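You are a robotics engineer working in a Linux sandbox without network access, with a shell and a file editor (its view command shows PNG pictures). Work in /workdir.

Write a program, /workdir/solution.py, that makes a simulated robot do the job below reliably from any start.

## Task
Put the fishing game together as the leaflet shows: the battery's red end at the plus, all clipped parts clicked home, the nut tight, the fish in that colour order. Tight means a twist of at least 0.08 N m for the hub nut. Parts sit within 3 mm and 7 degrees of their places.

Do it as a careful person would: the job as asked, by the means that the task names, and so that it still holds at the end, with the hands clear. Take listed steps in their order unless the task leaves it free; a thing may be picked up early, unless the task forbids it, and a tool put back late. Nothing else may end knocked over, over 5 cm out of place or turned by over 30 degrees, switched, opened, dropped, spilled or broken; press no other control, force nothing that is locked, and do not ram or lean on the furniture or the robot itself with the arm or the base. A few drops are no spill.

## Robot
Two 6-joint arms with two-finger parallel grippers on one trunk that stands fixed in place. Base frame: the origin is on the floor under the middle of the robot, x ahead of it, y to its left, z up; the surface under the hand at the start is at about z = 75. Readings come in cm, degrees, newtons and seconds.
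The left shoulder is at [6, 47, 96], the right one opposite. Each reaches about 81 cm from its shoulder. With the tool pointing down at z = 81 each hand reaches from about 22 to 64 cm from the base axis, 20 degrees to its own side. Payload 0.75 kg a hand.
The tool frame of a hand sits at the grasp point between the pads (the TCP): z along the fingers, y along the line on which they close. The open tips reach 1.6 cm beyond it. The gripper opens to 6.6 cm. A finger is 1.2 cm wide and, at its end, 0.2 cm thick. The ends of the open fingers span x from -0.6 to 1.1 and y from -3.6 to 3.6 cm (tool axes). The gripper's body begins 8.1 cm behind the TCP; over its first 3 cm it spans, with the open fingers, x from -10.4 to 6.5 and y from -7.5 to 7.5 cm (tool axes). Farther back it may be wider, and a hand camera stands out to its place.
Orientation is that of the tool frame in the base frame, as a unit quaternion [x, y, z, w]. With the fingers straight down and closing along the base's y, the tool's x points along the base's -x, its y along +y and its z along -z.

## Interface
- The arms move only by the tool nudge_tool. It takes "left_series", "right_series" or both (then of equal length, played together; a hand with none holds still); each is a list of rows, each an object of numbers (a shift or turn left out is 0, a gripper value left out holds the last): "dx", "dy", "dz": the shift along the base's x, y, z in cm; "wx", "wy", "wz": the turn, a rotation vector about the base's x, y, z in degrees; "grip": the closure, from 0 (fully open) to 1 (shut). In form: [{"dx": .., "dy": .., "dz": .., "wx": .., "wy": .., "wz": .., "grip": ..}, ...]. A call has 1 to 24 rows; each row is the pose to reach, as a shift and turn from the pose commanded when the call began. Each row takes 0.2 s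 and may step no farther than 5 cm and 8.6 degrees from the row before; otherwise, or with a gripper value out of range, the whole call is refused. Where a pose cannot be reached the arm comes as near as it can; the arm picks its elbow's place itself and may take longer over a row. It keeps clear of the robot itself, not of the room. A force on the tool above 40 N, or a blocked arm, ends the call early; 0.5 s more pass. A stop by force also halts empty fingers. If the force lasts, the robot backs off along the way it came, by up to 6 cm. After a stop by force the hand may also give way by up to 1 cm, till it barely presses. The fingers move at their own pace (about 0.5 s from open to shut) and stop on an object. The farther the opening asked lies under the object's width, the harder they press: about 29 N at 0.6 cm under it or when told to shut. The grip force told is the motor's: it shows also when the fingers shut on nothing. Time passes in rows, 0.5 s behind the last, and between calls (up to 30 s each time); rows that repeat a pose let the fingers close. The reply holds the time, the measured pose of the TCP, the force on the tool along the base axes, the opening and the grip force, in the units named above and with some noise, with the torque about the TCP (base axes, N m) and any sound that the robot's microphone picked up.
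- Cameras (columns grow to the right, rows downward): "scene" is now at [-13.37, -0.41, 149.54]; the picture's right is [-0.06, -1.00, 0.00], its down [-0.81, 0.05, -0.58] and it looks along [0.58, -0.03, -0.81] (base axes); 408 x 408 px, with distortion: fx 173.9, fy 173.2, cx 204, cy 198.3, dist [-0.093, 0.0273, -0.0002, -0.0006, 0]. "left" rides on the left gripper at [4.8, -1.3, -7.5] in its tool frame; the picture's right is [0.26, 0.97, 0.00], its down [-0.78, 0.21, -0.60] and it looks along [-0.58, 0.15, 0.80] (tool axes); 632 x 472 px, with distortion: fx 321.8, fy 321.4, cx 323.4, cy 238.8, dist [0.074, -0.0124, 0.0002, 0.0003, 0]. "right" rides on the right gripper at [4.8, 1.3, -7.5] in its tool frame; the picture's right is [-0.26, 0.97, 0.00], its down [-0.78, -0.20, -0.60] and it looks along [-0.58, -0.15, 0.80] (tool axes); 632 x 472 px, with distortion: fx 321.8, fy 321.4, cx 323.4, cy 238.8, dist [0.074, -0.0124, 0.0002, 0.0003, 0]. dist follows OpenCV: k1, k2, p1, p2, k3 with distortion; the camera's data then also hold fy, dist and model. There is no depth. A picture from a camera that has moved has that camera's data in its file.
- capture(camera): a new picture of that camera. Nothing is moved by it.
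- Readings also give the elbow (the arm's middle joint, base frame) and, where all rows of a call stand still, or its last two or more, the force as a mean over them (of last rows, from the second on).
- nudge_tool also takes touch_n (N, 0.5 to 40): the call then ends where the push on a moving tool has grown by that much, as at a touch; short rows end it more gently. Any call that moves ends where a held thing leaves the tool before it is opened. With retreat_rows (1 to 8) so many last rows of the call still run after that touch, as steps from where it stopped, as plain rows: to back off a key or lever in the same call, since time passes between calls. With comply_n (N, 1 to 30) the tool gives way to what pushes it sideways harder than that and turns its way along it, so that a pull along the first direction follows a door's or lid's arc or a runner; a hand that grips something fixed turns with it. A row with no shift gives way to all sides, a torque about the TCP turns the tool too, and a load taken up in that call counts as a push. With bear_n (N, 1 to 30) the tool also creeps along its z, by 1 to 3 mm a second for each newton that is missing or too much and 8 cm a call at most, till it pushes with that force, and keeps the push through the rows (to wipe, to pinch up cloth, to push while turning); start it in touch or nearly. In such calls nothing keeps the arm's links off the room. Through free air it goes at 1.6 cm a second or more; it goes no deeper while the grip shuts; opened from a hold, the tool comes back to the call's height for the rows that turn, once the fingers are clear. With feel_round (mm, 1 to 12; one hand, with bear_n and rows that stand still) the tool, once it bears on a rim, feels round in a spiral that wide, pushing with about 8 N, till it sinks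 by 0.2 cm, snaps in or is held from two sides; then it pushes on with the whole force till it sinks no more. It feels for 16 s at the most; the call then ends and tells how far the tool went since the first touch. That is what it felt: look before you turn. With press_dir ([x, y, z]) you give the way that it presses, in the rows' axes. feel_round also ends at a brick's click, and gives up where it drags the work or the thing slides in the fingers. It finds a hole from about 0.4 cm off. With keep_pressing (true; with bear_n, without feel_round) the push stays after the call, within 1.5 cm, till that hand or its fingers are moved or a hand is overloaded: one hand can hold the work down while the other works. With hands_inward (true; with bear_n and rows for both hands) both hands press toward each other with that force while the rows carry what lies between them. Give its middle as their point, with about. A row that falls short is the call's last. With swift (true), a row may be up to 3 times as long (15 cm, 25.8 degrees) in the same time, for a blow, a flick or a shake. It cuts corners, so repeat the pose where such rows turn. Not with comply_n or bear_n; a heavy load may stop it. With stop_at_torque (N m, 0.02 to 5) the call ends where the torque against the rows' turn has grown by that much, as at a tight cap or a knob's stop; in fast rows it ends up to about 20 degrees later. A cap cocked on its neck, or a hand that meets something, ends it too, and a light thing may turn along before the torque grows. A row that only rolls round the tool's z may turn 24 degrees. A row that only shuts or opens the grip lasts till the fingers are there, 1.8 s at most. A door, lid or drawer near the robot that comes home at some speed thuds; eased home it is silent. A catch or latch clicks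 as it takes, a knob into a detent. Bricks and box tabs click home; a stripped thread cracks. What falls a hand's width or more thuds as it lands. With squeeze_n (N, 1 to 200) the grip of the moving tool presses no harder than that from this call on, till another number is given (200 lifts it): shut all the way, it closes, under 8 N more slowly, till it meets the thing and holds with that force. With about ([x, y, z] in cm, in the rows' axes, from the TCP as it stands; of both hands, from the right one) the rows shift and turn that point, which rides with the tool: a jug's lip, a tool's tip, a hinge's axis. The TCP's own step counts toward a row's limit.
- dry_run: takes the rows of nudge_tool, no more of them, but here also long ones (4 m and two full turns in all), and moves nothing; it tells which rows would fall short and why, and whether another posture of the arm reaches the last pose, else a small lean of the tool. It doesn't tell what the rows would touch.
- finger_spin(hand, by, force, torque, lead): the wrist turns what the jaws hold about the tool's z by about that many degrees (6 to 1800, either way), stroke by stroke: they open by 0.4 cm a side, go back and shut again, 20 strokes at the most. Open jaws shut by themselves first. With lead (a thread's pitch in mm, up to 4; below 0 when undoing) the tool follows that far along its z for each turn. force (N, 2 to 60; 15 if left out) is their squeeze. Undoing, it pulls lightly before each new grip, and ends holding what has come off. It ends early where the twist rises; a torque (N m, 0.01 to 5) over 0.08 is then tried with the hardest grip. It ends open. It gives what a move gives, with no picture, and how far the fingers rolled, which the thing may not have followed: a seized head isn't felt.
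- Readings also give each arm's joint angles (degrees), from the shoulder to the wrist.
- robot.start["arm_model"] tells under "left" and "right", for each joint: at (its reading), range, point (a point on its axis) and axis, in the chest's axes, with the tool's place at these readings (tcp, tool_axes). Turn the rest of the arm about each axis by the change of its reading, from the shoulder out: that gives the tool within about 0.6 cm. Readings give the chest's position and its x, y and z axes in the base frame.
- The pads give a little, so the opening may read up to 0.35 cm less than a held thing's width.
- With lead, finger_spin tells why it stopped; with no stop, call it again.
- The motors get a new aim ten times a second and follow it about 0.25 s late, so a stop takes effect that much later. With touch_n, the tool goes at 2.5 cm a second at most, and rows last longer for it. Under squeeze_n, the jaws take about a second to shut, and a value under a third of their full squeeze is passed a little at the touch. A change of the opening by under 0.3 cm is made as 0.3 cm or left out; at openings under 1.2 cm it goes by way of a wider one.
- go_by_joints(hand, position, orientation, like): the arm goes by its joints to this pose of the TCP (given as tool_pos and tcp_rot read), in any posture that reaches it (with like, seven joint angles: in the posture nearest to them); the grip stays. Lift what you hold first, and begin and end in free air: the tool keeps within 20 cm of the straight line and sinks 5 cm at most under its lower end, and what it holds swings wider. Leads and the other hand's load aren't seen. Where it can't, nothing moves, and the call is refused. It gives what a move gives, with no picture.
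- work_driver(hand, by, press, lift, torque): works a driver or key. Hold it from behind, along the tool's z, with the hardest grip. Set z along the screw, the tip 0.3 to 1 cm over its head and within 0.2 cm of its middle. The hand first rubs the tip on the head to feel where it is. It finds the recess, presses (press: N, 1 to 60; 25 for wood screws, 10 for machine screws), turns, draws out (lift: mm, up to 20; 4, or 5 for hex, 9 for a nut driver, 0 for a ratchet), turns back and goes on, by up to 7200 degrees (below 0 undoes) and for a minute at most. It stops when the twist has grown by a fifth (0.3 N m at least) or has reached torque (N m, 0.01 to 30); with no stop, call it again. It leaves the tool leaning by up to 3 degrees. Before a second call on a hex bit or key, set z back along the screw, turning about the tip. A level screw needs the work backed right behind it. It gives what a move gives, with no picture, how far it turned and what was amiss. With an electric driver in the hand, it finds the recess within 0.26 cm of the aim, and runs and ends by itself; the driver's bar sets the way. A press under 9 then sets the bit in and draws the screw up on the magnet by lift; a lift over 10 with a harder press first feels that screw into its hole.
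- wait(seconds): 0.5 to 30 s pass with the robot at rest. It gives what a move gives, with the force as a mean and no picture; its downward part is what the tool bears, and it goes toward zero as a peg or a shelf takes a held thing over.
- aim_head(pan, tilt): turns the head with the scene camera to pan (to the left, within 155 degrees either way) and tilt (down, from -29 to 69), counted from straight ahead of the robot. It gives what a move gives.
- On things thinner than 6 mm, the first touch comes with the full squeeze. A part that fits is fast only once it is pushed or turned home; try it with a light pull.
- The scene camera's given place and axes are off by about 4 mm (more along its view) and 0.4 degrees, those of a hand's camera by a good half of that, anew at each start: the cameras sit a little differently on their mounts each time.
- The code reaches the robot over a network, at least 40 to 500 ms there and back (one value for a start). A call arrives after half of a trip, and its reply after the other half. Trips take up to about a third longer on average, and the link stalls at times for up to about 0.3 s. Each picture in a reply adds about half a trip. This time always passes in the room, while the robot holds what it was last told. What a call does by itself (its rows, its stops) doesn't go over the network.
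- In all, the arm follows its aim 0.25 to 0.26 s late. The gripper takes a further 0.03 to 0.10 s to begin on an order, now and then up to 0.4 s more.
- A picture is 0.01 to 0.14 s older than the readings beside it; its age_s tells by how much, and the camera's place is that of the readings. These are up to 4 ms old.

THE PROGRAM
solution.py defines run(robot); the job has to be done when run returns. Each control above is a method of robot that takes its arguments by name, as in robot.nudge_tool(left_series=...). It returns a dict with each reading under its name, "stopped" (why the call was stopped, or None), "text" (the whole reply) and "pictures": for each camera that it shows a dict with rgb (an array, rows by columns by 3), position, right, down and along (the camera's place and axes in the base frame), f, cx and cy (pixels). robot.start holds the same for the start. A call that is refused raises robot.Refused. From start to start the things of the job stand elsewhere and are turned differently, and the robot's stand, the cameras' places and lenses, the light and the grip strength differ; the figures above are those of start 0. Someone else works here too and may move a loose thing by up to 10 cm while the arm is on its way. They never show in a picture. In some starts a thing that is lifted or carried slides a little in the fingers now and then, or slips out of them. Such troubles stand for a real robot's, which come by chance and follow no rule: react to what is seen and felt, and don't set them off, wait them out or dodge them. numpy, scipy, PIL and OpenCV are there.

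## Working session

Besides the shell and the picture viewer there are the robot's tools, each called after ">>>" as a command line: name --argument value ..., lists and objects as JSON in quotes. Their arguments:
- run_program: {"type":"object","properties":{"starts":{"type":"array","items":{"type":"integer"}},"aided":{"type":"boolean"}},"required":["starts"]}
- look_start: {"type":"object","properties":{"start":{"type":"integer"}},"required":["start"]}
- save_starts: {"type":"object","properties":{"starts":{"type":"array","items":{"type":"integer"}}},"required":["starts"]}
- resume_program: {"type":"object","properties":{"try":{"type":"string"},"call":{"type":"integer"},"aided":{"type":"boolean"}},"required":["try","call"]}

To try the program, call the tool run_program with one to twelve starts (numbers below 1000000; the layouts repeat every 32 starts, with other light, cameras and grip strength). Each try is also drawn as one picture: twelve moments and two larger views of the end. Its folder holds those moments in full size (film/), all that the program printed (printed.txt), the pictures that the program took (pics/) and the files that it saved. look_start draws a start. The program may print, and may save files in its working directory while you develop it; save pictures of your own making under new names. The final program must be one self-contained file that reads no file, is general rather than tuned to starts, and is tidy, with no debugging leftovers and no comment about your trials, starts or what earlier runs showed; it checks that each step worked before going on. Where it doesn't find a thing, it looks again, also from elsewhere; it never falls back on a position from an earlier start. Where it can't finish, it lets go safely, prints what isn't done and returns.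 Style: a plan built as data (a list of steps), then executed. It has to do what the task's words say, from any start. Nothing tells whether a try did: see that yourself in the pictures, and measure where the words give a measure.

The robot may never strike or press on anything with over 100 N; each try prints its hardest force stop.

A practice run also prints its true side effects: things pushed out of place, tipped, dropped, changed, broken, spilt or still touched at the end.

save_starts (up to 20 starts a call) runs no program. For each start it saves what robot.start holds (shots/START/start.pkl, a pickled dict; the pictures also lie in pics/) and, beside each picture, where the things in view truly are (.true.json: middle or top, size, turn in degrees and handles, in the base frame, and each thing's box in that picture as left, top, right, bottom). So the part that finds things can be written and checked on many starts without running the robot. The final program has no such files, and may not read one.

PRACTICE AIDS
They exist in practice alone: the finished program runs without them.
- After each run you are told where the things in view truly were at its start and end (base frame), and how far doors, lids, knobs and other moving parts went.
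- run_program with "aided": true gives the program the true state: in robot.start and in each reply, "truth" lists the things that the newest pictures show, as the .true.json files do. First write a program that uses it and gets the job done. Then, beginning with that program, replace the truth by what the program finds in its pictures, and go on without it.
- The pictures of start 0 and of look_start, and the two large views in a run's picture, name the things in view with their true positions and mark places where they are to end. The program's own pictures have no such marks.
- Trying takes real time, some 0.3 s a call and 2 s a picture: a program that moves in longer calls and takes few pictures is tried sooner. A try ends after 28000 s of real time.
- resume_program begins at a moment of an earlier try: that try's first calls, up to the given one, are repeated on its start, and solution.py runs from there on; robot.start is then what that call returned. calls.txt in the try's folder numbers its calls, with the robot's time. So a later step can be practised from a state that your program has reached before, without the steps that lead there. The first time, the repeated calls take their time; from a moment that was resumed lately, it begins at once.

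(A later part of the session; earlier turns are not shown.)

```bash
cd /workdir && cat src/g_job.py
```

```text
# ---------------------------------------------------------------- taking and carrying

FIXTURE = Shape(BASE.solids + FITTINGS.solids, spacing=.2)
FINGERTIPS = np.array([.35, 0, 1.6])
# How far a held part may be from where it is thought to be (in tool axes), sitting firm or having slid.
SITTING = ((leeway([.15, .04, .06], [2, 5, 2]), (16, 8, 4, 3)), (leeway([.4, .06, .5], [4, 20, 4]), (30, 16, 8, 4, 3)))


class Hands(Bench):
    """Taking parts, looking at them and setting them down."""
    last_grips, failed_grips = (), ()

    def refit(self, part, views, spread):
        """Fit a part anew where it is thought to be, or a little way off."""
        shape, others = part.kind.shape, self.around(part)
        near, far = (fit_pose(shape, part.where, views, spread, reaches, others) for reaches in ((14, 7, 4, 3), (36, 16, 7, 4, 3)))
        fit = far if far.score > near.score + .06 else near
        share = fill(shape, fit.where, views, others)
        print('  refit', part.kind.name, round(near.score, 2), round(far.score, 2), round(share, 2), (fit.where - part.where)[:3, 3].round(2), fit.where[:3, 3].round(2), round(part.kind.unlikeness(fit.where, part.where) / DEG), DEBUG('refit', views[0], [(shape, fit.where)], part), file=LOG)
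        if fit.score < .22 or fit.score * (share + .4) < .2:
            raise Trouble(f'the {part.kind.name} is not where it should be')
        part.where = fit.where

    def take(self, part, leg):
        """Grip the part and lift it."""
        arm, out, planned = leg.arm, way_out(leg.tool), part.where
        self.make_way(arm)
        terrain = self.terrain(part)
        play = next((p for p in (1, .7) if terrain.hand_room(leg.tool, opened(leg.width, p), 1) > TIP_ROOM), .4)
        arm.travel(arm.angles_for(shifted(leg.tool, 4 * out)), self.terrain(), opening=opened(leg.width, play))
        upright = part.kind.round and abs(planned[2, 2]) > .99
        self.refit(part, [arm.picture()], leeway([.4, .4, .04], [1, 1, .1 if upright else 6]))
        tool = part.where @ inverse(planned) @ leg.tool
        arm.glide(shifted(tool, 2 * out))
        arm.inch(tool, PAD, out, free=False)
        for _ in range(2):
            if norm(arm.miss(tool, PAD) * [1, 1, 1.3]) > .27:
                print('  off part', arm.miss(tool, PAD).round(2), arm.reply[arm.name + '_force'], file=LOG)
                arm.inch(shifted(tool, .6 * out), PAD, out)
                arm.inch(tool, PAD, out, free=False)
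        if arm.miss(tool, PAD) @ out < -.5:
            raise Trouble(f'the fingers do not get down round the {part.kind.name}')
        arm.grip(0, squeeze_n=200)
        print('  at part', arm.miss(tool, PAD).round(2), 'width', arm.opening, file=LOG)
        if not .7 * leg.width < arm.opening < leg.width + .45:
            arm.grip(opened(leg.width, play))
            raise Trouble(f'the fingers have not got the {part.kind.name}')
        arm.held = inverse(arm.tool) @ part.where
        arm.held[1, 3] -= (arm.held @ inverse(part.where) @ tool @ np.r_[PAD, 1])[1]
        arm.load, arm.width, arm.source = part, leg.width, part.where
        arm.glide(shifted(arm.tool, 2.5 * out))

    def inspect(self, arm):
        """Look where the base is and how the part sits in the hand."""
        view, part = arm.picture(), arm.load
        part.where = arm.tool @ arm.held
        base = fit_pose(FIXTURE, np.eye(4), [view], leeway([.15, .15, .01], [.02, .02, .3]), (12, 6, 3),
                        [other.body for other in self.parts if norm(other.place[:2]) < 16], 500)
        if base.score > .35 and norm(part.place[:2]) < 14:
            for each in self.arms:
                each.follow_base(base.where)
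            arm.place(view)
        shape, tool, others = part.kind.shape, arm.tool, self.around(part)
        axes = np.kron(np.eye(2), tool[:3, :3])
        firm, slid = (fit_pose(shape, tool @ arm.held, [view], axes @ spread @ axes.T, reaches, others)
                      for spread, reaches in SITTING)
        fit = slid if slid.score > firm.score + .06 else firm
        print('  in hand', round(firm.score, 2), round(slid.score, 2), (twist_of(inverse(tool) @ fit.where @ inverse(arm.held) @ pose(PAD)) / [1, 1, 1, DEG, DEG, DEG] - np.r_[PAD, 0, 0, 0]).round(2), 'base', round(base.score, 2), (carry(base.where, part.place[None])[0] - part.place)[:2].round(2), fit.where[:3, 3].round(2), DEBUG('in hand', view, [(shape, fit.where), (FIXTURE, np.eye(4))], part), file=LOG)
        if fit.score < .2:
            raise Trouble(f'the {part.kind.name} has turned in the fingers')
        part.where, arm.held = fit.where, inverse(tool) @ fit.where
        return view

    def aligned(self, arm, tool, goal):
        """The tool pose near this one that puts the held part at the goal."""
        where = tool @ arm.held
        twist = swing(where[:3, 2], goal[:3, 2]) if arm.load.kind.round else turn_vector(goal[:3, :3] @ where[:3, :3].T)
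        return pose(goal[:3, 3], turn(twist) @ where[:3, :3]) @ inverse(arm.held)

    def holding(self, arm, goal, terrain):
        """The cost of having the held part at a pose, and the tool pose for it."""
        grip = Grips(inverse(arm.held)[None], np.array([arm.width]), 0)
        costs, tools = holds([arm], arm.load.kind, grip, goal, terrain, .25, -.25)
        return costs[0], tools[0]

    def bring(self, arm, goal, height):
        """Carry the part to this height over its goal. Returns the tool pose that would put it there."""
        terrain = self.terrain(arm.load)
        cost, tool = self.holding(arm, goal, terrain)
        if np.isinf(cost):
            raise Trouble(f'the {arm.load.kind.name} sits badly in the fingers')
        arm.travel(arm.angles_for(shifted(tool, height * Z)), terrain, carry(arm.held, arm.load.kind.points))
        return tool

    def let_go(self, arm):
        arm.relax()
        part, arm.load = arm.load, None
        part.where = arm.tool @ arm.held
        arm.grip(opened(arm.width, .3))
        arm.glide(shifted(arm.tool, 4 * way_out(arm.tool)))

    def set_down(self, arm, stop):
        part, tool = arm.load, self.bring(arm, stop, 2.3)
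        self.inspect(arm)
        tool = self.aligned(arm, tool, stop)
        arm.glide(shifted(tool, .8 * Z))
        arm.inch(shifted(tool, -.15 * Z), arm.held[:3, 3], free=False)
        self.let_go(arm)
        part.where = pose(np.r_[part.place[:2], stop[2, 3]], stop[:3, :3])
        self.refit(part, [arm.picture()], leeway([.4, .4, .04], [3, 3, 6]))

    def fetch(self, part, goal, clearing=True):
        """Take the part in a grip that suits its goal, setting it down on the way if need be."""
        for _ in range(6):
            leg = choose_leg(self.arms, part, goal, self.terrain(part), self.failed_grips)
            if leg:
                self.last_grips = leg.grip,
                self.take(part, leg)
                if leg.stop is None:
                    return leg.arm
                self.set_down(leg.arm, leg.stop)
            elif not (clearing and self.make_room(part, goal)):
                break
        raise Trouble(f'no grip gets the {part.kind.name} to its place')

    def make_room(self, part, goal):
        """Move a loose part aside that keeps the fingers from this one. False if there is none."""
        for other in sorted(self.parts, key=lambda other: other.kind.span):
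            if other is part or other.placed or norm(other.place - part.place) > 6 + other.kind.span:
                continue
            terrain = self.terrain(other)
            stops = [stop for stop in stopovers(other.kind, terrain)
                     if terrain.height(stop[:3, 3]) < BAY_FLOOR and norm(stop[:3, 3] - part.place) > 7 + other.kind.span]
            if stops and choose_leg(self.arms, part, goal, self.terrain(part, other)):
                stop = min(stops, key=lambda stop: self.effort(other, stop) + 4 * other.kind.unlikeness(stop, other.where))
                self.set_down(self.fetch(other, stop, False), stop)
                return True
        return False

    def effort(self, part, where):
        """The cost of the handiest grip on the part at a pose."""
        return holds(self.arms, part.kind, part.kind.grips, where, self.terrain(part), .4)[0].min()

    def unload(self, arm):
        """Empty the hand after a trouble and lift it clear. True if the part that it held is at a known place."""
        part, known = arm.load, False
        try:
            if part:
                arm.grip(0)
                if part.clicked or arm.opening < .5 * arm.width:
                    self.let_go(arm)
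                else:
                    arm.glide(shifted(arm.tool, 3 * Z))
                    terrain = self.terrain(part)
                    stops = list(stopovers(part.kind, terrain)) or [arm.source]
                    self.set_down(arm, min(stops, key=lambda stop: self.holding(arm, stop, terrain)[0]))
                    known = True
        except Trouble as trouble:
            print(f'{trouble}; putting it down as it is')
            if arm.load:
                self.put_down_anyhow(arm)
        arm.glide(arm.tool_at(arm.raised(arm.angles, 4)))
        return known

    def put_down_anyhow(self, arm):
        """Lower a part whose seat in the hand is not known onto a free place, till it touches, and open."""
        terrain = self.terrain(arm.load)
        spots = [stop[:3, 3] for stop in stopovers(arm.load.kind, terrain)]
        if spots:
            spot = min(spots, key=lambda spot: norm(spot - arm.tool[:3, 3]) + norm(spot - arm.frame[:3, 3]))
            spot = np.r_[spot[:2], terrain.height(spot)]
            rotation = tool_rotation(arm.bearing(spot), -15 * DEG)
            tool = pose(spot + .8 * Z - rotation @ PAD, rotation)
            arm.travel(arm.angles_for(shifted(tool, 5 * Z)), terrain, carry(arm.held, arm.load.kind.points))
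            arm.glide(tool, .3, touch_n=8)
        self.let_go(arm)


# ---------------------------------------------------------------- putting together

OFFSETS = np.stack(np.meshgrid(*[np.arange(-.5, .51, .025)] * 2, [0], indexing='ij'), -1)[:, :, 0]
CLIP_FORCES = 13, 21, 28
NUT_LEAD, NUT_TRAVEL, NUT_TWIST = .1, 2160, .1
STEERING = 3 * DEG


class Job(Hands):
    """The actions of the plan."""

    def placed(self, name):
        return next(part for part in self.parts if part.placed and part.kind.name == name)

    def fish(self):
        return [part for part in self.parts if part.placed and part.placed.turning]

    def goal_of(self, step, steering=0):
        """Where the step's part belongs. The fish's places turn with the turntable; steering turns them back."""
        if not step.turning:
            return step.goal
        yaw = turn_vector(self.placed('turntable').where[:3, :3])[2]
        return spun(step.goal, Z * (yaw - np.clip(yaw, -steering, steering)), SPINDLE)

    def choose(self, step, attempt):
        """A part for the step: one that is on the game already, or else the loose ones in turn, the handiest first."""
        kind, goal = KINDS[step.part], self.goal_of(step)
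        if not any(part.kind is kind and not part.placed for part in self.parts):
            self.take_stock([kind])
        loose = [part for part in self.parts if part.kind is kind and not part.placed]
        if not loose:
            raise Lost(f'no {kind.name} is to be found')
        nearest = min(loose, key=lambda part: norm(part.place - goal[:3, 3]))
        if len(loose) == 1 or norm(nearest.place - goal[:3, 3]) < 5:
            return nearest
        loose.sort(key=lambda part: self.effort(part, part.where) + kind.unlikeness(part.where, goal) - 9 * (part.place[2] > 4.6))
        return loose[attempt // 2 % len(loose)]

    def feel_in(self, arm, tool, rim, offset):
        """Lower the held part onto the rim of its opening and rub it along till it sinks. Returns where it was tried."""
        middle = arm.held[:3, 3]
        outward = heading(np.array(arm.bearing(tool[:3, 3])))
        arm.approach(shifted(tool, offset - .04 * outward + (rim + .3) * Z), middle)
        arm.inch(shifted(tool, offset - .04 * outward + (rim - .5) * Z), middle, free=False)
        tried = [-arm.miss(tool, middle)]
        if tried[0][2] > rim - .22 and arm.reply[arm.name + '_force'][2] < 4.5:
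            arm.send([arm.aim + 3 * arm.bend(arm.angles, middle)])
            tried.append(-arm.miss(tool, middle))
        way = -np.sign((tried[-1] - offset) @ outward)
        for _ in range(7 * (rim > .2)):
            if tried[-1][2] < rim - .22:
                break
            if way * (tried[-1] - offset) @ outward > .13:
                if np.ptp(np.array(tried) @ outward) > .3:
                    break
                way = -way
            arm.rub(.14 * way * outward, middle)
            tried.append(-arm.miss(tool, middle))
        print('  TAP', offset[:2].round(2), 'rim', rim, ' '.join(f'({t @ outward:.2f} {np.cross(outward, t)[2]:.2f} {t[2]:.2f})' for t in tried), arm.reply[arm.name + '_force'], file=LOG)
        return tried

    def sink(self, arm, step, tool):
        """Lower a part that has entered its opening, and keep it away from the neighbour that it might land on."""
        middle = arm.held[:3, 3]
        arm.inch(shifted(tool, step.aside), middle, free=False)
        for _ in range(4 * any(step.aside)):
            print('  SINK', -arm.miss(tool, middle).round(2), file=LOG)
            if -arm.miss(tool, middle)[2] > .4:
                arm.rub(step.aside, middle)

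    def insert(self, arm, step, forces):
        """Feel the held part into its opening and push it home."""
        part, pushes = arm.load, 0
        tool = self.bring(arm, self.goal_of(step), step.rim + 1.8)
        chances = np.exp(-.5 * (norm(OFFSETS) / .06) ** 2) + .04 * np.exp(-.5 * (norm(OFFSETS) / .18) ** 2)
        for _ in range(8):
            view = self.inspect(arm)
            if step.turning:
                self.follow_turntable([view])
            tool, middle = self.aligned(arm, tool, self.goal_of(step)), arm.held[:3, 3]
            offset = OFFSETS.reshape(-1, 3)[cv2.GaussianBlur(chances, (0, 0), 2).argmax()]
            tried = self.feel_in(arm, tool, step.rim, offset)
            if tried[-1][2] < step.rim - .22 or step.rim < .2 or part.clicked:
                pushes += 1
                if step.rim > 1:
                    self.sink(arm, step, self.aligned(arm, tool, self.goal_of(step, STEERING)))
                for force in forces:
                    if not part.clicked:
                        arm.press(shifted(tool, -arm.miss(tool, middle) * [1, 1, 0]), force, middle)
                        print('  PRESS', force, -arm.miss(tool, middle).round(2), part.clicked, arm.reply[arm.name + '_force'], file=LOG)
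                arm.relax()
                if part.clicked or -arm.miss(tool, middle)[2] < (.3 if step.rim > .5 else .15):
                    return
            for spot in tried:
                chances *= 1 - .6 * np.exp(-(norm((OFFSETS - spot) * [1, 1, 0]) / .08) ** 4)
            arm.glide(shifted(tool, (step.rim + 1.7) * Z))
            if pushes == 3:
                break
        raise Trouble(f'the {part.kind.name} does not go in')

    def thumb(self, part):
        """Push a part that sits in its clips home with the shut fingers."""
        point = carry(part.where @ part.kind.grips.tools[0], PAD[None])[0]
        point[2] = Terrain([part.body]).height(point, 1)
        rotations = tool_rotation(*np.meshgrid(np.arange(0, 360, 15) * DEG, np.arange(0, 46, 15) * DEG)).reshape(-1, 3, 3)
        tools = pose(point - rotations @ FINGERTIPS, rotations)
        costs = np.array([strain(arm, tools) for arm in self.arms]) + (angle_between(tools[:, :3, 2], -Z) / .3) ** 2
        costs[:, self.terrain(part).hand_room(tools, 0) < 0] = np.inf
        which, best = np.unravel_index(costs.argmin(), costs.shape)
        arm, tool = self.arms[which], tools[best]
        self.make_way(arm)
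        arm.travel(arm.angles_for(shifted(tool, 3 * Z)), self.terrain(), opening=0)
        arm.approach(shifted(tool, .3 * Z), FINGERTIPS)
        for force in (*CLIP_FORCES, 33):
            if not part.clicked:
                arm.press(shifted(tool, -.1 * Z), force, FINGERTIPS)
                print('  THUMB', force, -arm.miss(tool, FINGERTIPS).round(2), part.clicked, arm.reply[arm.name + '_force'], file=LOG)
        arm.relax()
        arm.glide(shifted(arm.tool, 4 * Z), opening=4)

    def sits(self, part, step):
        """Whether the part is at its place. A fish's place may have turned a little farther than is known."""
        goal = self.goal_of(step)
        if step.turning:
            angle = swing((goal[:3, 3] - SPINDLE) * [1, 1, 0], (part.place - SPINDLE) * [1, 1, 0])
            goal = spun(goal, angle.clip(-12 * DEG, 12 * DEG), SPINDLE)
        return norm(part.place - goal[:3, 3]) < .3 and part.kind.unlikeness(part.where, goal) < 7 * DEG

    def confirm(self, part, step, views):
        """See that the part is at its place."""
        part.where = self.goal_of(step)
        self.refit(part, views, leeway([.3, .3, .1], [2, 2, 5]))
        if not self.sits(part, step):
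            raise Trouble(f'the {part.kind.name} does not sit at its place')

    def clip_in(self, step, part):
        """Push a part into its clips till it clicks."""
        if not part.clicked:
            arm = self.fetch(part, step.goal)
            self.insert(arm, step, CLIP_FORCES)
            self.let_go(arm)
        if not part.clicked:
            self.confirm(part, step, [arm.picture()])
            self.thumb(part)
        if not part.clicked:
            raise Trouble(f'the {part.kind.name} has not clicked home')
        part.where = step.goal
        DEBUG('clipped', self, part)

    def set_in(self, step, part):
        """Put a part onto the spindle or into its hole, where it rests by its weight."""
        if not self.sits(part, step):
            arm = self.fetch(part, self.goal_of(step))
            self.insert(arm, step, [] if step.turning else [4])
            self.let_go(arm)
            views = [arm.picture()]
            if step.turning:
                self.follow_turntable(views)
            self.confirm(part, step, views)

    def follow_turntable(self, views, twins=ITSELF):
        """Fit the turntable anew: it may have turned on its spindle."""
        part = self.placed('turntable')
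        fit = max((fit_pose(TURNTABLE, part.where @ twin, views, leeway([.06, .06, .02], [.1, .1, 3]), (12, 6, 3),
                            self.around(part)) for twin in twins), key=lambda fit: fit.score)
        print('  turntable', round(fit.score, 2), fit.where[:3, 3].round(2), round(np.arctan2(fit.where[1, 0], fit.where[0, 0]) / DEG, 1), file=LOG)
        if fit.score > .22:
            part.where = fit.where if len(twins) == 1 else part.kind.plain(fit.where)
            for fish in self.fish():
                fish.where = self.goal_of(fish.placed)

    def stroke(self, nut):
        """The arm that can turn the nut farthest in one grip, its tool poses clockwise, and where it holds the nut."""
        terrain, best = self.terrain(nut), (0, None)
        for arm, lean in itertools.product(self.arms, (0, 15, -15, 25, -25, 35, -35, 45, -45)):
            rotations = tool_rotation(np.arange(720, 0, -6) * DEG, lean * DEG)
            point = PAD * [lean != 0, 1, 1]
            tools = pose(nut.place + .3 * Z - rotations @ point, rotations)
            angles = arm.angles_for(tools)
            free = (strain(arm, tools) < 1.2) & (terrain.hand_room(tools, 4, 1) > .3)
            breaks = np.flatnonzero(np.r_[True, ~free[1:] | ~free[:-1] | (abs(np.diff(angles, axis=0)).max(1) > .3), True])
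            first = np.diff(breaks).argmax()
            span = 6 * (breaks[first + 1] - breaks[first] - 1)
            if span > 40 and span / (50 + abs(lean)) > best[0]:
                best = span / (50 + abs(lean)), (arm, tools[breaks[first]:breaks[first + 1]], point)
        if best[1] is None:
            raise Lost('no arm can turn the nut')
        print('  stroke', best[1][0].name, len(best[1][1]) * 6 - 6, 'tilt', round(angle_between(best[1][1][0][:3, 2], -Z) / DEG), file=LOG)
        return best[1]

    def tighten(self, step, nut):
        """Run the nut down stroke by stroke, till it holds against the fingers in a fresh grip too."""
        nut.where = pose(np.r_[SPINDLE[:2], nut.place[2]])
        arm, stroke, point = self.stroke(nut)
        self.make_way(arm)
        arm.travel(arm.angles_for(shifted(stroke[0], 2.5 * Z)), self.terrain(), opening=4)
        arm.follow(arm.angles_for(shifted(stroke[:8], 2.5 * Z)))
        at, turned, resisted, friction = 0, 0, 0, arm.twist()
        print(' friction', friction, file=LOG)
        for count in itertools.count():
            if turned > NUT_TRAVEL + 720 or count > 70:
                raise Trouble('the nut does not get tight')
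            tools = shifted(stroke, (max(nut.place[2] - NUT_LEAD * turned / 360, step.goal[2, 3]) - nut.place[2]) * Z)
            if at > len(tools) - 5:
                arm.follow(arm.angles_for(shifted(tools[at::-1], .6 * Z)))
                at = 0
            elif at == 0:
                arm.glide(shifted(tools[0], .6 * Z))
            for _ in range(3):
                if norm(arm.miss(tools[at], point) * [1, 1, .5]) > .12:
                    arm.inch(tools[at], point)
            arm.grip(0, squeeze_n=22 if resisted else 16)
            print('  grip', arm.miss(tools[at], point).round(2), arm.opening, arm.reply[arm.name + '_grasp_force'], end='', file=LOG)
            if not 2.1 < arm.opening < 2.9:
                arm.grip(4)
                raise Trouble('the fingers have not got the nut')
            rows = 4 if resisted else min(max((NUT_TRAVEL - 150 - turned) // 6, 7), len(tools) - 1 - at)
            path = arm.angles_for(shifted(tools[at + 1:at + rows + 1], np.outer(np.arange(rows) * -6 * NUT_LEAD / 360, Z)))
            arrived = arm.follow(path, free=False, extra=(3 * (turned < 360)) * np.array([arm.bend(q, point) for q in path]),
                                 **({} if resisted else {'stop_at_torque': .13}))
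            reached = at + norm(gap(tools[at:at + rows + 1], arm.tool)[:, 3:]).argmin()
            at, turned = reached, turned + 6 * (reached - at)
            twist = arm.twist() - friction
            resisted = resisted + 1 if twist > NUT_TWIST or not arrived and not resisted else 0
            print('  turned', turned, arm.miss(tools[at], point).round(2), arm.opening, 'twist', round(twist, 2), resisted, arm.reply[arm.name + '_force'], arm.reply['time'], arm.reply.get('heard', ''), file=LOG)
            arm.grip(4)
            if resisted == (2 if turned > NUT_TRAVEL - 100 else 4):
                break
        arm.glide(shifted(arm.tool, 4 * Z))
        self.confirm(nut, step, [arm.picture()])
        self.follow_turntable(self.look_round(nut.place - 2 * Z, 22), KINDS['turntable'].marks.twins)

    def carry_out(self, step):
        """Do one step; after a trouble, empty the hands, look for the part anew and try again."""
        self.failed_grips = ()
        for attempt in range(7):
            self.last_grips = ()
            part = self.placed(step.part) if step.action is Job.tighten else self.choose(step, attempt)
            for arm in self.arms:
                arm.work = part
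            print('=====', step.part, attempt, self.arms[0].reply['time'], self.arms[1].reply['time'], file=LOG)
            try:
                step.action(self, step, part)
                part.placed = part.placed or step
                return
            except Lost:
                raise
            except Trouble as trouble:
                print(f'{trouble}; trying again')
                print('TROUBLE', trouble, file=LOG)
                self.failed_grips += self.last_grips
                known = [self.unload(arm) for arm in self.arms if abs(arm.angles - PARKED).max() > 3 * DEG]
                if not any(known) and not part.clicked and not part.placed:
                    self.parts.remove(part)
                    self.take_stock([part.kind], part.place)
        raise Lost(f'the {step.part} could not be fitted')

    def review(self):
        """Look over the finished game. Returns the steps of the parts that are no longer seen at their places."""
        views = self.look_round(SPINDLE + 6 * Z, 24)
        self.follow_turntable(views)
        undone = []
        for part in self.fish():
            try:
                self.confirm(part, part.placed, views)
            except Trouble as trouble:
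                print(f'{trouble}; looking for it')
                print('TROUBLE review', trouble, file=LOG)
                undone.append(part.placed)
                self.parts.remove(part)
        if undone:
            self.take_stock(self.missing(), SPINDLE)
        return undone

    def withdraw(self):
        for arm in self.arms:
            try:
                if arm.load:
                    self.unload(arm)
                self.park(arm)
            except Trouble as trouble:
                print(trouble)


# ---------------------------------------------------------------- the plan

# rim: how far above its goal the part first meets its opening. turning: the goal turns with the turntable.
# aside: the shift that keeps it off its neighbour on the way down.
Step = namedtuple('Step', 'action part goal rim turning aside', defaults=(0, False, 0 * Y))
PLAN = [
    Step(Job.clip_in, 'battery', pose((0, -11, 2.98), turn(90 * DEG * Y)), .1),
    Step(Job.clip_in, 'motor', pose((0, -6.8, 3.38)), .33),
    Step(Job.clip_in, 'cog', pose((0, -5.36, 4.42)), .9),
    Step(Job.clip_in, 'housing', pose((0, -8.82, 4.42)), .1),
    Step(Job.set_in, 'turntable', pose(SPINDLE + 4.95 * Z), 4.05, aside=.12 * Y),
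    Step(Job.set_in, 'nut', pose(SPINDLE + 7.7 * Z), .6),
    Step(Job.tighten, 'nut', pose(SPINDLE + 7.1 * Z)),
    *[Step(Job.set_in, f'{colour} fish', pose(SPINDLE + hole + 5.6 * Z), 1.2, True)
      for hole, colour in zip(POND_HOLES, ('red', 'yellow', 'white') * 3)],
    *[Step(Job.clip_in, 'rod', pose((x, -1.05, 4.6), turn(-90 * DEG * X)), .1) for x in (9.2, -9.2)],
]


def run(robot):
    job, left = None, list(PLAN)
    try:
        job = Job(robot, [KINDS[step.part] for step in PLAN if step.action is not Job.tighten])
        job.take_stock(job.wanted)
        for _ in range(3):
            while left:
                job.carry_out(left[0])
                left.pop(0)
            left = job.review()
            if not left:
                return print('The fishing game is put together.')
        raise Lost('some parts are not seen at their places')
    except Trouble as trouble:
        print(f'Stopped: {trouble}. Not done:', ', '.join(f'{step.part} ({step.action.__name__})' for step in left))
    finally:
        if job:
            job.withdraw()
        DEBUG('end', job)
```

```bash
cd /workdir && cat src/d_arm.py
```

```text
# ---------------------------------------------------------------- room to move in

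class Terrain:
    """The height of everything on the table, widened by several margins."""
    CELL, CORNER, SIZE = .1, np.array([-28., -62.]), (700, 1240)
    MARGINS = .1, .4, 1.3

    def __init__(self, bodies, ground=None):
        self.heights = np.zeros(self.SIZE, np.float32) if ground is None else ground.heights.copy()
        for shape, where in bodies:
            for solid in shape.solids:
                self.add(solid, where)
        self.widened = {}

    def add(self, solid, where):
        corners = (carry(where, solid.corners)[:, :2] - self.CORNER) / self.CELL
        low = np.clip(np.floor(corners.min(0)), 0, self.SIZE).astype(int)
        high = np.clip(np.ceil(corners.max(0)) + 1, 0, self.SIZE).astype(int)
        xs, ys = (np.arange(low[k], high[k]) * self.CELL + self.CORNER[k] - where[k, 3] for k in (0, 1))
        top, bottom = np.full((len(xs), len(ys)), 99.), np.full((len(xs), len(ys)), -99.)
        for (a, b, c), d in zip(solid.planes[:, :3] @ where[:3, :3].T, solid.planes[:, 3]):
            level = (.03 - d - a * xs[:, None] - b * ys) / (c if abs(c) > 1e-4 else 1e-4)
            top, bottom = (np.minimum(top, level), bottom) if c > -1e-4 else (top, np.maximum(bottom, level))
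        patch = self.heights[low[0]:high[0], low[1]:high[1]]
        np.maximum(patch, np.where(top >= bottom, top + where[2, 3] - .03, 0), out=patch)

    def height(self, points, level=None):
        if level is not None and level not in self.widened:
            across = 2 * round(self.MARGINS[level] / self.CELL) + 1
            self.widened[level] = cv2.dilate(self.heights, cv2.getStructuringElement(cv2.MORPH_ELLIPSE, (across,) * 2))
        cells = np.clip((points[..., :2] - self.CORNER) / self.CELL + .5, 0, np.subtract(self.SIZE, 1)).astype(int)
        return (self.heights if level is None else self.widened[level])[cells[..., 0], cells[..., 1]]

    def headroom(self, poses, points, level):
        points = carry(poses, points)
        return (points[..., 2] - self.height(points, level)).min(-1)

    def hand_room(self, poses, opening, extra=0):
        """How far the hand is above what lies under it; extra widens the margins."""
        parts = zip(hand_points(round(opening, 1)), (0, .3, 1))
        return np.min([self.headroom(poses, points, int(np.clip(level + extra, 0, 2))) - spare
                       for level, (points, spare) in enumerate(parts)], 0)


# ---------------------------------------------------------------- the arms

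UPPER_ARM, FOREARM, HAND = np.array([5.955, 0, 30]), 30., 20.
LONGEST = norm(UPPER_ARM) + FOREARM
JOINT_RANGE = np.array([(-170, 170), (-95, 67), (26, 170), (-160, 160), (12, 119), (-169, 169)]) * DEG
CAMERA_MOUNTS = {1: twisted(np.array([4.77, -1.27, -7.5, -.544, -.419, 1.264])),
                 -1: twisted(np.array([4.77, 1.27, -7.52, -.449, -.583, 1.76]))}
# How far the joints' zeros, the shoulder and the camera's mount may be off at first.
ERROR_SPREAD = np.r_[np.array([1, 1, 1, 3, 3, 3]) * DEG, 2, 2, 1, np.array([.6, .6, 3]) * DEG,
                     .2, .2, .5, np.array([.2, .2, .2]) * DEG]
STIFFNESS = np.array([1.3, 4, 4, 1.3, 1.3, 1.3]) * 100 / DEG
FINE_JOINTS = [1, 3, 4, 5]


def about(axis, angles):
    out = np.zeros(np.shape(angles) + (3, 3))
    a, b = (axis + 1) % 3, (axis + 2) % 3
    out[..., axis, axis] = 1
    out[..., a, a] = out[..., b, b] = np.cos(angles)
    out[..., b, a] = np.sin(angles)
    out[..., a, b] = -out[..., b, a]
    return out


def forward(q):
    """The tool's pose, seen from the shoulder."""
    q = np.moveaxis(q, -1, 0)
    upper = about(2, q[0]) @ about(1, q[1])
    fore = upper @ about(1, q[2] - np.pi / 2)
    hand = fore @ about(0, q[3]) @ about(1, q[4]) @ about(0, q[5])
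    return pose(upper @ UPPER_ARM + fore[..., 0] * FOREARM + hand[..., 0] * HAND, hand @ about(1, np.pi / 2))


def backward(tool):
    """Joint angles for tool poses seen from the shoulder; the elbow is straight where they are out of reach."""
    wrist = tool[..., :3, 3] - HAND * tool[..., :3, 2]
    a, b, c = norm(UPPER_ARM), FOREARM, np.minimum(norm(wrist), LONGEST - 1e-6)
    rise = np.arctan2(wrist[..., 2], norm(wrist[..., :2])) + np.arccos(np.clip((a * a + c * c - b * b) / (2 * a * c), -1, 1))
    crook = np.arctan2(UPPER_ARM[0], UPPER_ARM[2])
    q0, q1 = np.arctan2(wrist[..., 1], wrist[..., 0]), np.pi / 2 - rise - crook
    q2 = np.pi - np.arccos(np.clip((a * a + b * b - c * c) / (2 * a * b), -1, 1)) + crook
    w = about(1, np.pi / 2 - q1 - q2) @ about(2, -q0) @ tool[..., :3, :3] @ about(1, -np.pi / 2)
    return np.stack([q0, q1, q2, np.arctan2(w[..., 1, 0], -w[..., 2, 0]), np.arccos(np.clip(w[..., 0, 0], -1, 1)),
                     np.arctan2(w[..., 0, 1], w[..., 0, 2])], -1)


def slopes_of(q):
    """The tool's shift and turn for each joint's turn, a row for each joint."""
    return gap(forward(q + 1e-5 * np.eye(6)), forward(q)) / 1e-5


def in_range(q):
    return ((q > JOINT_RANGE[:, 0]) & (q < JOINT_RANGE[:, 1])).all(-1)


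def lag(q, direction):
    """How far the soft joints stay behind their command: by weight, and by friction against their direction."""
    slope = q[..., 1] + q[..., 2] - np.pi / 2
    elbow = (UPPER_ARM[0] * np.cos(q[..., 1]) + UPPER_ARM[2] * np.sin(q[..., 1])) / 30
    fore = np.cos(slope)
    hand = (fore * np.cos(q[..., 4]) - np.sin(slope) * np.cos(q[..., 3]) * np.sin(q[..., 4])) / 3
    shoulder, nothing = 3 * elbow + 2 * fore + hand, np.zeros_like(fore)
    roll = -fore * np.sin(q[..., 3]) * np.sin(q[..., 4]) / 3
    bend = (fore * np.cos(q[..., 3]) * np.cos(q[..., 4]) - np.sin(slope) * np.sin(q[..., 4])) / 3
    weight = np.stack([nothing, .47 + .232 * shoulder, .28 * (2 * fore + hand), 2 * roll, 1.35 * bend, nothing], -1)
    friction = np.array([.28, .06, .36, .09, .05, .33]) + shoulder[..., None] * np.array([0, .155, 0, 0, 0, 0])
    return (friction * direction - weight) * DEG


def tool_rotation(yaw, lean=0., sway=0.):
    """Fingers down with the camera toward the robot, then leaning away from the camera, sideways, and turned."""
    return about(2, yaw) @ about(1, -lean) @ about(0, sway) @ np.diag([-1., 1, -1])


class Arm:
    """One arm: where its hand truly is in the work frame, and how to get it somewhere."""

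    def __init__(self, robot, name, stand):
        self.robot, self.name = robot, name
        self.side = 1 if name == 'left' else -1
        self.shoulder = np.array([6, 47 * self.side, 96.])
        self.stand = stand @ pose(self.shoulder)
        self.set_errors(np.zeros(18))
        self.sightings, self.biases, self.tint = [], [np.zeros(3)], np.zeros(3, np.float32)
        self.read(robot.start)
        self.load = self.work = None
        self.anchor()

    def set_errors(self, errors):
        self.errors = errors
        self.frame = self.stand @ twisted(errors[6:12])
        self.mount = CAMERA_MOUNTS[self.side] @ twisted(errors[12:])

    def follow_base(self, where):
        """The base was seen at this pose, where the work frame has to have it at its origin."""
        self.stand = inverse(where) @ self.stand
        self.set_errors(self.errors)

    def read(self, reply):
        """Join the rounded readings of the joints and of the tool's pose."""
        self.reply, self.opening = reply, reply[self.name + '_width']
        self.told = pose(reply[self.name + '_tool_pos'] - self.shoulder,
                         Rotation.from_quat(reply[self.name + '_tcp_rot']).as_matrix())
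        joints = np.delete(reply[self.name + '_joint angles'], 2) * DEG * [-self.side, 1, 1, -self.side, 1, -self.side]
        weights = np.repeat([.07, .7], 3)
        slopes = slopes_of(joints) * weights
        joints += np.linalg.solve(slopes @ slopes.T + np.eye(6), slopes @ (gap(self.told, forward(joints)) * weights))
        self.angles = backward(shifted(forward(joints), -np.median(self.biases[-15:], 0)))

    def tool_at(self, angles):
        return self.frame @ forward(angles + self.errors[:6])

    def angles_for(self, tool):
        return backward(inverse(self.frame) @ tool) - self.errors[:6]

    @property
    def tool(self):
        return self.tool_at(self.angles)

    @property
    def tuned(self):
        return len(self.sightings) > 6

    def call(self, control, **arguments):
        try:
            self.read(getattr(self.robot, control)(**arguments))
        except self.robot.Refused as refusal:
            raise Trouble(f'{control} was refused: {refusal}') from None
        if self.work and any(sound in self.reply.get('heard', '') for sound in ('snap', 'click')):
            self.work.clicked = True
        return self.reply

    def follow(self, path, opening=None, free=True, extra=0, **options):
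        """Send the joints along a path of rows, each commanded ahead by their lag. free: it ends without touch."""
        directions, last = [], self.angles
        for angles in path:
            moving = abs(angles - last) > .03 * DEG
            self.direction = np.where(moving, np.sign(angles - last), self.direction)
            last = np.where(moving, angles, last)
            directions.append(self.direction)
        arrived = self.send(path + lag(path, np.array(directions)) + extra, opening, **options)
        if arrived and free:
            self.rebase(self.doubt)
        return arrived

    def bend(self, angles, point):
        """How far the command has to lead the joints for each newton straight down at a point of the tool."""
        slopes = slopes_of(angles)
        return -(slopes[:, :3] + np.cross(slopes[:, 3:], forward(angles)[:3, :3] @ point)) @ self.frame[2, :3] / STIFFNESS

    def press(self, goal, force, point=PAD):
        """Go to a tool pose and push straight down there, with so many newtons at a point of the tool."""
        path = self.line(goal, .25)
        forces = np.r_[np.zeros(len(path)), np.linspace(0, force, int(force / 5) + 2)[1:], force]
        path = path[np.minimum(np.arange(len(forces)), len(path) - 1)]
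        return self.follow(path, free=False, extra=np.outer(forces, self.bend(path[-1], point)))

    def relax(self, opening=None, **options):
        """Command the pose that the hand has, so that it neither pushes nor creeps."""
        self.direction = np.zeros(6)
        self.send([self.angles + lag(self.angles, 0)], opening, **options)

    def anchor(self):
        """Relax by an absolute command, after which the command is known exactly."""
        self.direction = np.zeros(6)
        self.rebase()
        tool, self.doubt = forward(self.aim), .35
        self.call('go_by_joints', hand=self.name, like=self.reply[self.name + '_joint angles'],
                  position=(tool[:3, 3] + self.shoulder + np.median(self.biases[-15:], 0)).tolist(),
                  orientation=Rotation.from_matrix(tool[:3, :3]).as_quat().tolist())

    def send(self, aims, opening=None, **options):
        """Command these joint angles row by row; False if the arm fell short or made a stop that was asked for."""
        corners = np.array([self.aim, *aims])
        steps = gap(forward(corners[1:]), forward(corners[:-1]))
        counts = np.maximum(norm(steps[:, :3]) / 4.5, norm(steps[:, 3:]) / (8 * DEG)).astype(int) + 1
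        aims = np.concatenate([np.linspace(a, b, count + 1)[1:] for a, b, count in zip(corners, corners[1:], counts)])
        for first in range(0, len(aims), 24):
            steps = gap(forward(aims[first:first + 24]), forward(self.aim)) / np.repeat([1, DEG], 3)
            rows = [dict(zip(('dx', 'dy', 'dz', 'wx', 'wy', 'wz'), step)) for step in steps.tolist()]
            if opening is not None:
                rows = [dict(row, grip=float(np.clip(1 - opening / WIDEST, 0, 1))) for row in rows]
            self.call('nudge_tool', **{self.name + '_series': rows}, **options)
            self.aim = aims[first + len(rows) - 1]
            stopped = self.reply['stopped']
            if stopped or 'out of reach' in self.reply['text']:
                print('  STOP', stopped, [l for l in self.reply['text'].splitlines() if 'reach' in l], file=LOG)
                self.anchor()
                if stopped and not options.keys() & {'stop_at_torque', 'touch_n'}:
                    raise Trouble(f'the {self.name} arm {stopped}')
                return False
        return True

    def miss(self, goal, point):
        """From a point that rides with the tool to where it would be with the tool at the goal."""
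        return (carry(goal, point[None]) - carry(self.tool, point[None]))[0]

    def line(self, goal, step):
        """Rows straight to a tool pose."""
        start = self.tool
        shift, twist = goal[:3, 3] - start[:3, 3], turn_vector(goal[:3, :3] @ start[:3, :3].T)
        count = int(max(norm(shift) / step, norm(twist) / (5 * DEG)) + .99) or 1
        return self.angles_for(np.array([shifted(spun(start, twist * k / count), shift * k / count)
                                         for k in range(1, count + 1)]))

    def glide(self, goal, step=1., opening=None, **options):
        return self.follow(self.line(goal, step), opening, **options)

    def fine_turns(self, angles, point, shift, roll=0.):
        """The turns of the joints that shift a point of the tool and roll it. Only the shoulder's pitch and the
        wrist take part: the other joints stick and jump, so they are left at rest."""
        tool, slopes = self.tool_at(angles), slopes_of(angles + self.errors[:6])[FINE_JOINTS]
        shifts, turns = slopes[:, :3] @ self.frame[:3, :3].T, slopes[:, 3:] @ self.frame[:3, :3].T
        out = np.zeros(6)
        out[FINE_JOINTS] = np.linalg.solve(np.c_[shifts + np.cross(turns, tool[:3, :3] @ point), turns @ tool[:3, 2]].T,
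                                           np.r_[shift, roll])
        return out

    def inch(self, goal, point, way=Z, **options):
        """Bring a point of the tool exactly to where the goal has it: first across this way, then along it."""
        path, end, drop = [self.angles], carry(goal, point[None])[0], self.miss(goal, point) @ way
        for share in np.linspace(1, 0, int(abs(drop) / .25) + 2)[1:]:
            tool = self.tool_at(path[-1])
            shift = end - share * drop * way - carry(tool, point[None])[0]
            path.append(path[-1] + self.fine_turns(path[-1], point, shift, gap(goal, tool)[3:] @ tool[:3, 2]))
        self.direction[[0, 2]] = 0
        return self.follow(np.array(path[1:]), **options)

    def rub(self, shift, point):
        """Shift a point of the tool slowly, and keep the push that it has."""
        self.send(self.aim + np.linspace(0, self.fine_turns(self.angles, point, shift), 4)[1:])

    def approach(self, goal, point):
        """Come down to a tool pose in steps that get finer."""
        self.glide(shifted(goal, .7 * Z), .5)
        for height in (.3, 0):
            self.inch(shifted(goal, height * Z), point)

    def grip(self, opening, **options):
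        """Move the fingers while the arm rests."""
        if self.direction.any():
            self.relax(opening, **options)
        self.send([self.aim], opening, **options)

    def twist(self):
        """The mean torque that the wrist bears against a clockwise turn about the vertical, with its own friction."""
        torques = [self.call('wait', seconds=.5)[self.name + '_torque'] for _ in range(2)]
        print([round(float(t @ self.told[:3, 2] / self.told[2, 2]), 2) for t in torques], end='', file=LOG)
        return np.mean(torques, 0) @ self.told[:3, 2] / self.told[2, 2]

    def rebase(self, share=1):
        """The joints tell where the command stands: believe them by this share, and less so the next time."""
        told = self.angles + lag(self.angles, self.direction)
        self.aim = told if share == 1 else self.aim + share * (told - self.aim)
        self.doubt = max(share / (1 + share), .35)

    def paced(self, corners, stride=3.5):
        """Rows along a line through these joint angles, easing in and out."""
        corners = np.array(corners)
        shares = np.linspace(0, len(corners) - 1, 20 * len(corners))

        def along(at):
            return np.stack([np.interp(at, np.arange(len(corners)), column) for column in corners.T], -1)

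        tools = forward(along(shares))
        turns = Rotation.from_matrix(tools[1:, :3, :3] @ tools[:-1, :3, :3].transpose(0, 2, 1)).magnitude()
        effort = np.maximum(norm(np.diff(tools[:, :3, 3], axis=0)) / stride, turns / (6.3 * DEG))
        effort = np.r_[0, np.cumsum(effort + 1e-9)]
        count = int(effort[-1] + 2.5)
        speeds = np.minimum(np.minimum(np.arange(1, count + 1) / 1.5, np.arange(count, 0, -1) / 2.5), 1)
        return along(np.interp(np.cumsum(speeds) / speeds.sum() * effort[-1], effort, shares))

    def raised(self, angles, height):
        """The same hand higher up, drawn in as far as the reach demands."""
        tool = shifted(forward(angles), Z * height)
        wrist = tool[:3, 3] - HAND * tool[:3, 2]
        excess = norm(wrist[:2]) - np.sqrt(max((LONGEST - 1) ** 2 - wrist[2] ** 2, 1))
        return backward(shifted(tool, -max(excess, 0) * unit(wrist * [1, 1, 0]))) if height else angles

    def travel(self, goal, terrain, load=None, opening=None):
        """Go to these joint angles over everything in the way; load: points of a held thing in the tool frame."""
        def clear(angles):
            tools = self.tool_at(angles)
            room = np.minimum(*(terrain.hand_room(tools, width, 2) for width in (self.opening, opening or self.opening)))
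            return (room if load is None else np.minimum(room, terrain.headroom(tools, load, 2))).min() > 1.2

        lifts = [next((h for h in range(12) if clear(self.raised(end, h))), 12) for end in (self.angles, goal)]
        for extra in (0, 1.5, 3, 5, 8, 12, 18):
            tops = [self.raised(end, lift + extra) for end, lift in zip((self.angles, goal), lifts)]
            if clear(np.linspace(*tops, 40)):
                break
        path = self.paced([self.angles, *tops, goal])
        if not (self.follow(path, opening) or self.follow(self.paced([self.angles, tops[1], goal]), opening)):
            raise Trouble(f'the {self.name} arm does not get where it should')

    def picture(self):
        shot = self.robot.capture(camera=self.name)['pictures'][self.name]
        told = shifted(camera_pose(shot), -self.shoulder) @ inverse(CAMERA_MOUNTS[self.side])
        if angle_between(told[:3, 2], self.told[:3, 2]) < .15 * DEG:
            self.biases.append(self.told[:3, 3] - told[:3, 3])
        view = View(shot, None, self.tint)
        self.angles = backward(told)
        view.arm, view.angles = self, self.angles
        self.place(view)
        view.where, placed = self.mount, view.where
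        for side, span in itertools.product((1, -1), zip(FINGER[:-1, 0], FINGER[1:, 0])):
            corners = [(x, side * y, z) for z in span for x, y in itertools.product(*finger_section(z, self.opening))]
            outline = cv2.convexHull(view.project(np.array(corners)).clip(-4000, 4000).astype(np.int32))
            cv2.fillConvexPoly(view.open, outline, 0)
        view.open, view.where = cv2.erode(view.open, np.ones((7, 7), np.uint8)), placed
        return view

    def place(self, view):
        view.where = self.tool_at(view.angles) @ self.mount

    def sight(self, view, fit):
        """Take in where a picture showed the base, and work out the arm's errors anew."""
        information = fit.firmness @ np.linalg.inv(np.eye(6) + leeway(.02, .03) @ fit.firmness)
        values, vectors = np.linalg.eigh(information)
        self.sightings.append((view.angles, view.where, fit.where, (vectors * np.sqrt(values.clip(0))).T))
        angles, assumed, seen, roots = map(np.array, zip(*self.sightings))

        def misfits(errors):
            self.set_errors(errors)
            expected = assumed @ inverse(self.tool_at(angles) @ self.mount)
            return np.r_[(roots @ gap(expected, seen)[..., None]).ravel(), errors / ERROR_SPREAD]

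        for loss in ('linear', 'cauchy')[len(angles) > 6:][:1]:
            result = least_squares(misfits, self.errors, x_scale=ERROR_SPREAD, loss=loss, f_scale=3, max_nfev=8)
        self.set_errors(result.x)
        self.place(view)
        return result

    def viewpoint(self, target, yaw, lean, distance, terrain, sway=0):
        """Joint angles for looking at the target, as nearly as can be from the side asked for."""
        offsets = np.array(list(itertools.product(range(-90, 91, 15), range(-30, 51, 8), (1, .85, 1.15, 1.35, 1.6))))
        tools = pose(rotation=tool_rotation(yaw + offsets[:, 0] * DEG, lean + offsets[:, 1] * DEG, sway))
        cameras = tools @ self.mount
        sight = unit(cameras[:, :3, :3] @ [0, -.3, 1])
        tools = shifted(tools, target - cameras[:, :3, 3] - distance * offsets[:, 2:] * sight)
        angles = self.angles_for(tools)
        cost = (offsets[:, 0] / 30) ** 2 + (offsets[:, 1] / 15) ** 2 + (np.log(offsets[:, 2]) / .2) ** 2
        for k in np.argsort(cost):
            if in_range(angles[k]) and terrain.hand_room(tools[k], WIDEST, 2) > 1.5:
                return angles[k]
        return None

    def bearing(self, point):
        """The direction in which the arm reaches toward a point."""
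        offset = point - self.frame[:3, 3]
        return np.arctan2(offset[1], offset[0])
```

```bash
cd /workdir && for s in "11 180 215" "19 222 255"; do set -- $s; echo "--- $1"; sed -n "$2,$3p" runs/034_start$1/log.txt | cut -c1-230; done
```

```text
--- 11
leg rod right cost 0.0 0.0 tilt 0 None
  refit rod 0.65 0.65 0.94 [ 0.11 -0.01 -0.02] [ -9.92 -25.02   2.53] 0 #64 true [-10.0, -25.0, 2.5] t0
  at part [-0.05 -0.06 -0.01] width 1.05
  in hand 0.63 0.71 [-0.    0.01 -0.07  0.14  3.59  0.34] base 0.66 [ 0.03 -0.05] [ 8.97 -1.14  6.  ] #65 true [8.9, -1.2, 6.2] t1
  TAP [0. 0.] rim 0.1 (-0.01 -0.03 0.00) [-11.3, -7.5, 5.8]
  PRESS 13 [-0.05 -0.12 -0.06] False [0.9, 1.5, 7.9]
  PRESS 21 [-0.04 -0.2  -0.07] False [10.9, 10.0, 14.3]
  PRESS 28 [-0.06 -0.42 -0.15] False [-0.6, 0.3, 20.6]
  refit rod 0.69 0.69 0.91 [ 0.01 -0.29 -0.02] [ 9.21 -1.34  4.58] 0 #66 true [9.2, -1.5, 4.6] t0
  THUMB 13 [-0.02 -0.01  0.04] False [-4.8, -3.8, 18.9]
  THUMB 21 [0.01 0.01 0.  ] False [9.2, 5.0, 29.0]
  THUMB 28 [-0.    0.02 -0.02] False [4.2, 2.3, 35.4]
  STOP stopped in row 10 (right hand): the force on the tool passed its limit at 41 N (the readings are from after the stop); the commanded pose is now the measured one []
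TROUBLE the right arm stopped in row 10 (right hand): the force on the tool passed its limit at 41 N (the readings are from after the stop); the commanded pose is now the measured one
  missing []
===== rod 1 1103.5 413.3
leg rod right cost 0.0 0.0 tilt 0 None
  refit rod 0.58 0.58 0.84 [ 0.03 -0.11 -0.01] [ 9.22 -1.39  5.02] 1 #67 true [9.2, -1.4, 4.6] t0
  at part [-0.11 -0.06 -0.06] width 1.05
  in hand 0.63 0.66 [0.04 0.02 0.27 0.01 2.51 0.28] base 0.45 [0.07 0.03] [ 9.   -1.12  6.31] #68 true [9.0, -1.1, 5.9] t3
  TAP [0. 0.] rim 0.1 (0.05 -0.04 0.03) [-1.8, -1.2, 6.9]
  PRESS 13 [-0.01 -0.02 -0.01] False [3.3, 3.4, 7.6]
  PRESS 21 [-0.01 -0.11 -0.05] True [7.1, 7.1, 17.2]
===== rod 0 1131.0 413.3
leg rod right cost 0.1 0.0 tilt 0 None
  refit rod 0.64 0.64 0.95 [-0.    0.02 -0.02] [-13.63 -25.     2.55] 0 #69 true [-13.6, -25.0, 2.5] t0
  at part [-0.1  -0.12 -0.02] width 1.05
  in hand 0.62 0.68 [-0.08  0.01 -0.15 -0.01  4.05  0.38] base 0.84 [-0.05  0.01] [-9.2  -1.02  6.34] #70 true [-9.2, -1.1, 6.6] t2
  TAP [0. 0.] rim 0.1 (-0.00 0.01 0.10) [-2.0, -3.3, 10.3]
  PRESS 13 [-0.03 -0.11  0.05] False [3.6, 3.1, 9.8]
  PRESS 21 [-0.04 -0.11  0.02] True [2.3, 6.3, 25.8]
  turntable 0.36 [0.02 3.76 4.94] 0.0
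  refit white fish 0.64 0.64 0.88 [ 0.04 -0.02  0.02] [-3.81 -0.82  5.62] 1 #71 true [-3.8, -0.9, 5.6] t0
  refit yellow fish 0.62 0.62 0.75 [ 0.01 -0.09  0.05] [ 3.87 -0.88  5.65] 1 #72 true [3.9, -0.9, 5.6] t0
  refit red fish 0.66 0.66 0.94 [ 0.1  -0.15  0.  ] [5.3  6.65 5.6 ] 1 #73 true [-0.1, -2.2, 5.6] t0
  refit red fish 0.61 0.61 0.91 [-0.09 -0.02  0.05] [-0.09 -2.22  5.65] 1 #74 true [-0.1, -2.2, 5.6] t0
--- 19
leg rod right cost 0.1 1.2 tilt 10 None
  refit rod 0.59 0.59 0.91 [ 0.09  0.02 -0.01] [-13.5  -24.97   2.44] 0 #68 true [-10.0, -25.0, 2.5] t0
  at part [-0.03 -0.07 -0.08] width 1.06
  in hand 0.57 0.56 [-0.07 -0.02  0.13  0.09 -1.45 -0.15] base 0.36 [ 0.02 -0.05] [ 8.95 -0.43  6.73] #69 true [-10.0, -25.0, 2.5] t0
  TAP [0. 0.] rim 0.1 (0.02 -0.08 -0.21) [-10.7, -8.8, 4.4]
  PRESS 13 [-0.01 -0.28 -0.22] False [4.4, 5.0, 5.6]
  PRESS 21 [-0.03 -0.43 -0.24] False [0.5, 0.8, 11.7]
  PRESS 28 [-0.06 -0.44 -0.25] False [-5.8, -1.8, 20.9]
  refit rod 0.56 0.58 0.83 [-0.04 -0.18 -0.05] [ 9.16 -1.23  4.55] 1 #70 true [-10.1, -25.0, 2.5] t0
  THUMB 13 [-0.12 -0.05 -0.13] False [-0.3, 0.1, 8.8]
  THUMB 21 [-0.08 -0.04 -0.19] False [6.0, 5.2, 26.4]
  THUMB 28 [-0.44 -0.17 -0.31] False [-7.0, -5.0, 22.2]
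  STOP stopped in row 11 (right hand): the force on the tool passed its limit at 40 N (the readings are from after the stop); the commanded pose is now the measured one []
TROUBLE the right arm stopped in row 11 (right hand): the force on the tool passed its limit at 40 N (the readings are from after the stop); the commanded pose is now the measured one
closer rod [ 9.2 -1.5  4.7] 0.45 3 [('rod', [9.2, -1.5, 4.6], 0.53)]
  missing []
===== rod 1 1640.4 1419.6
leg rod right cost 0.6 0.9 tilt 21 None
  refit rod 0.64 0.64 0.93 [ 0.02  0.01 -0.02] [ 9.21 -1.5   4.61] 1 #74 true [-10.1, -25.0, 2.5] t0
  at part [ 0.06 -0.07 -0.05] width 1.04
  in hand 0.7 0.71 [ 0.09 -0.02 -0.07 -0.04 -0.78  0.17] base 0.49 [0.01 0.02] [ 9.17 -1.1   6.69] #75 true [-10.1, -25.0, 2.5] t0
  TAP [0. 0.] rim 0.1 (-0.02 -0.05 -0.26) [-8.3, -5.4, 4.5]
  PRESS 13 [-0.09 -0.11 -0.22] False [8.1, 6.1, 6.5]
  PRESS 21 [-0.13 -0.17 -0.26] False [-0.1, 2.3, 13.0]
  PRESS 28 [-0.14 -0.21 -0.26] True [6.8, 7.2, 20.4]
===== rod 0 1678.9 1419.6
leg rod right cost 0.0 0.0 tilt 1 None
  refit rod 0.62 0.62 0.93 [ 0.04 -0.08 -0.02] [ -9.95 -25.06   2.48] 0 #76 true [-10.1, -25.0, 2.5] t0
  at part [-0.04  0.06 -0.11] width 1.06
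  in hand 0.49 0.56 [-0.04  0.01 -0.12 -0.21  3.86  0.46] base 0.67 [-0.08 -0.05] [-9.47 -0.83  6.38] #77 true [-9.7, -0.9, 6.6] t0
  TAP [0. 0.] rim 0.1 (-0.02 -0.04 0.03) [-6.5, -6.9, 8.6]
  PRESS 13 [ 0.05 -0.    0.04] False [2.7, 6.0, 9.5]
  PRESS 21 [ 0.03 -0.04  0.02] True [-1.9, 0.5, 17.5]
  turntable 0.38 [0.04 3.77 4.93] -1.4
```

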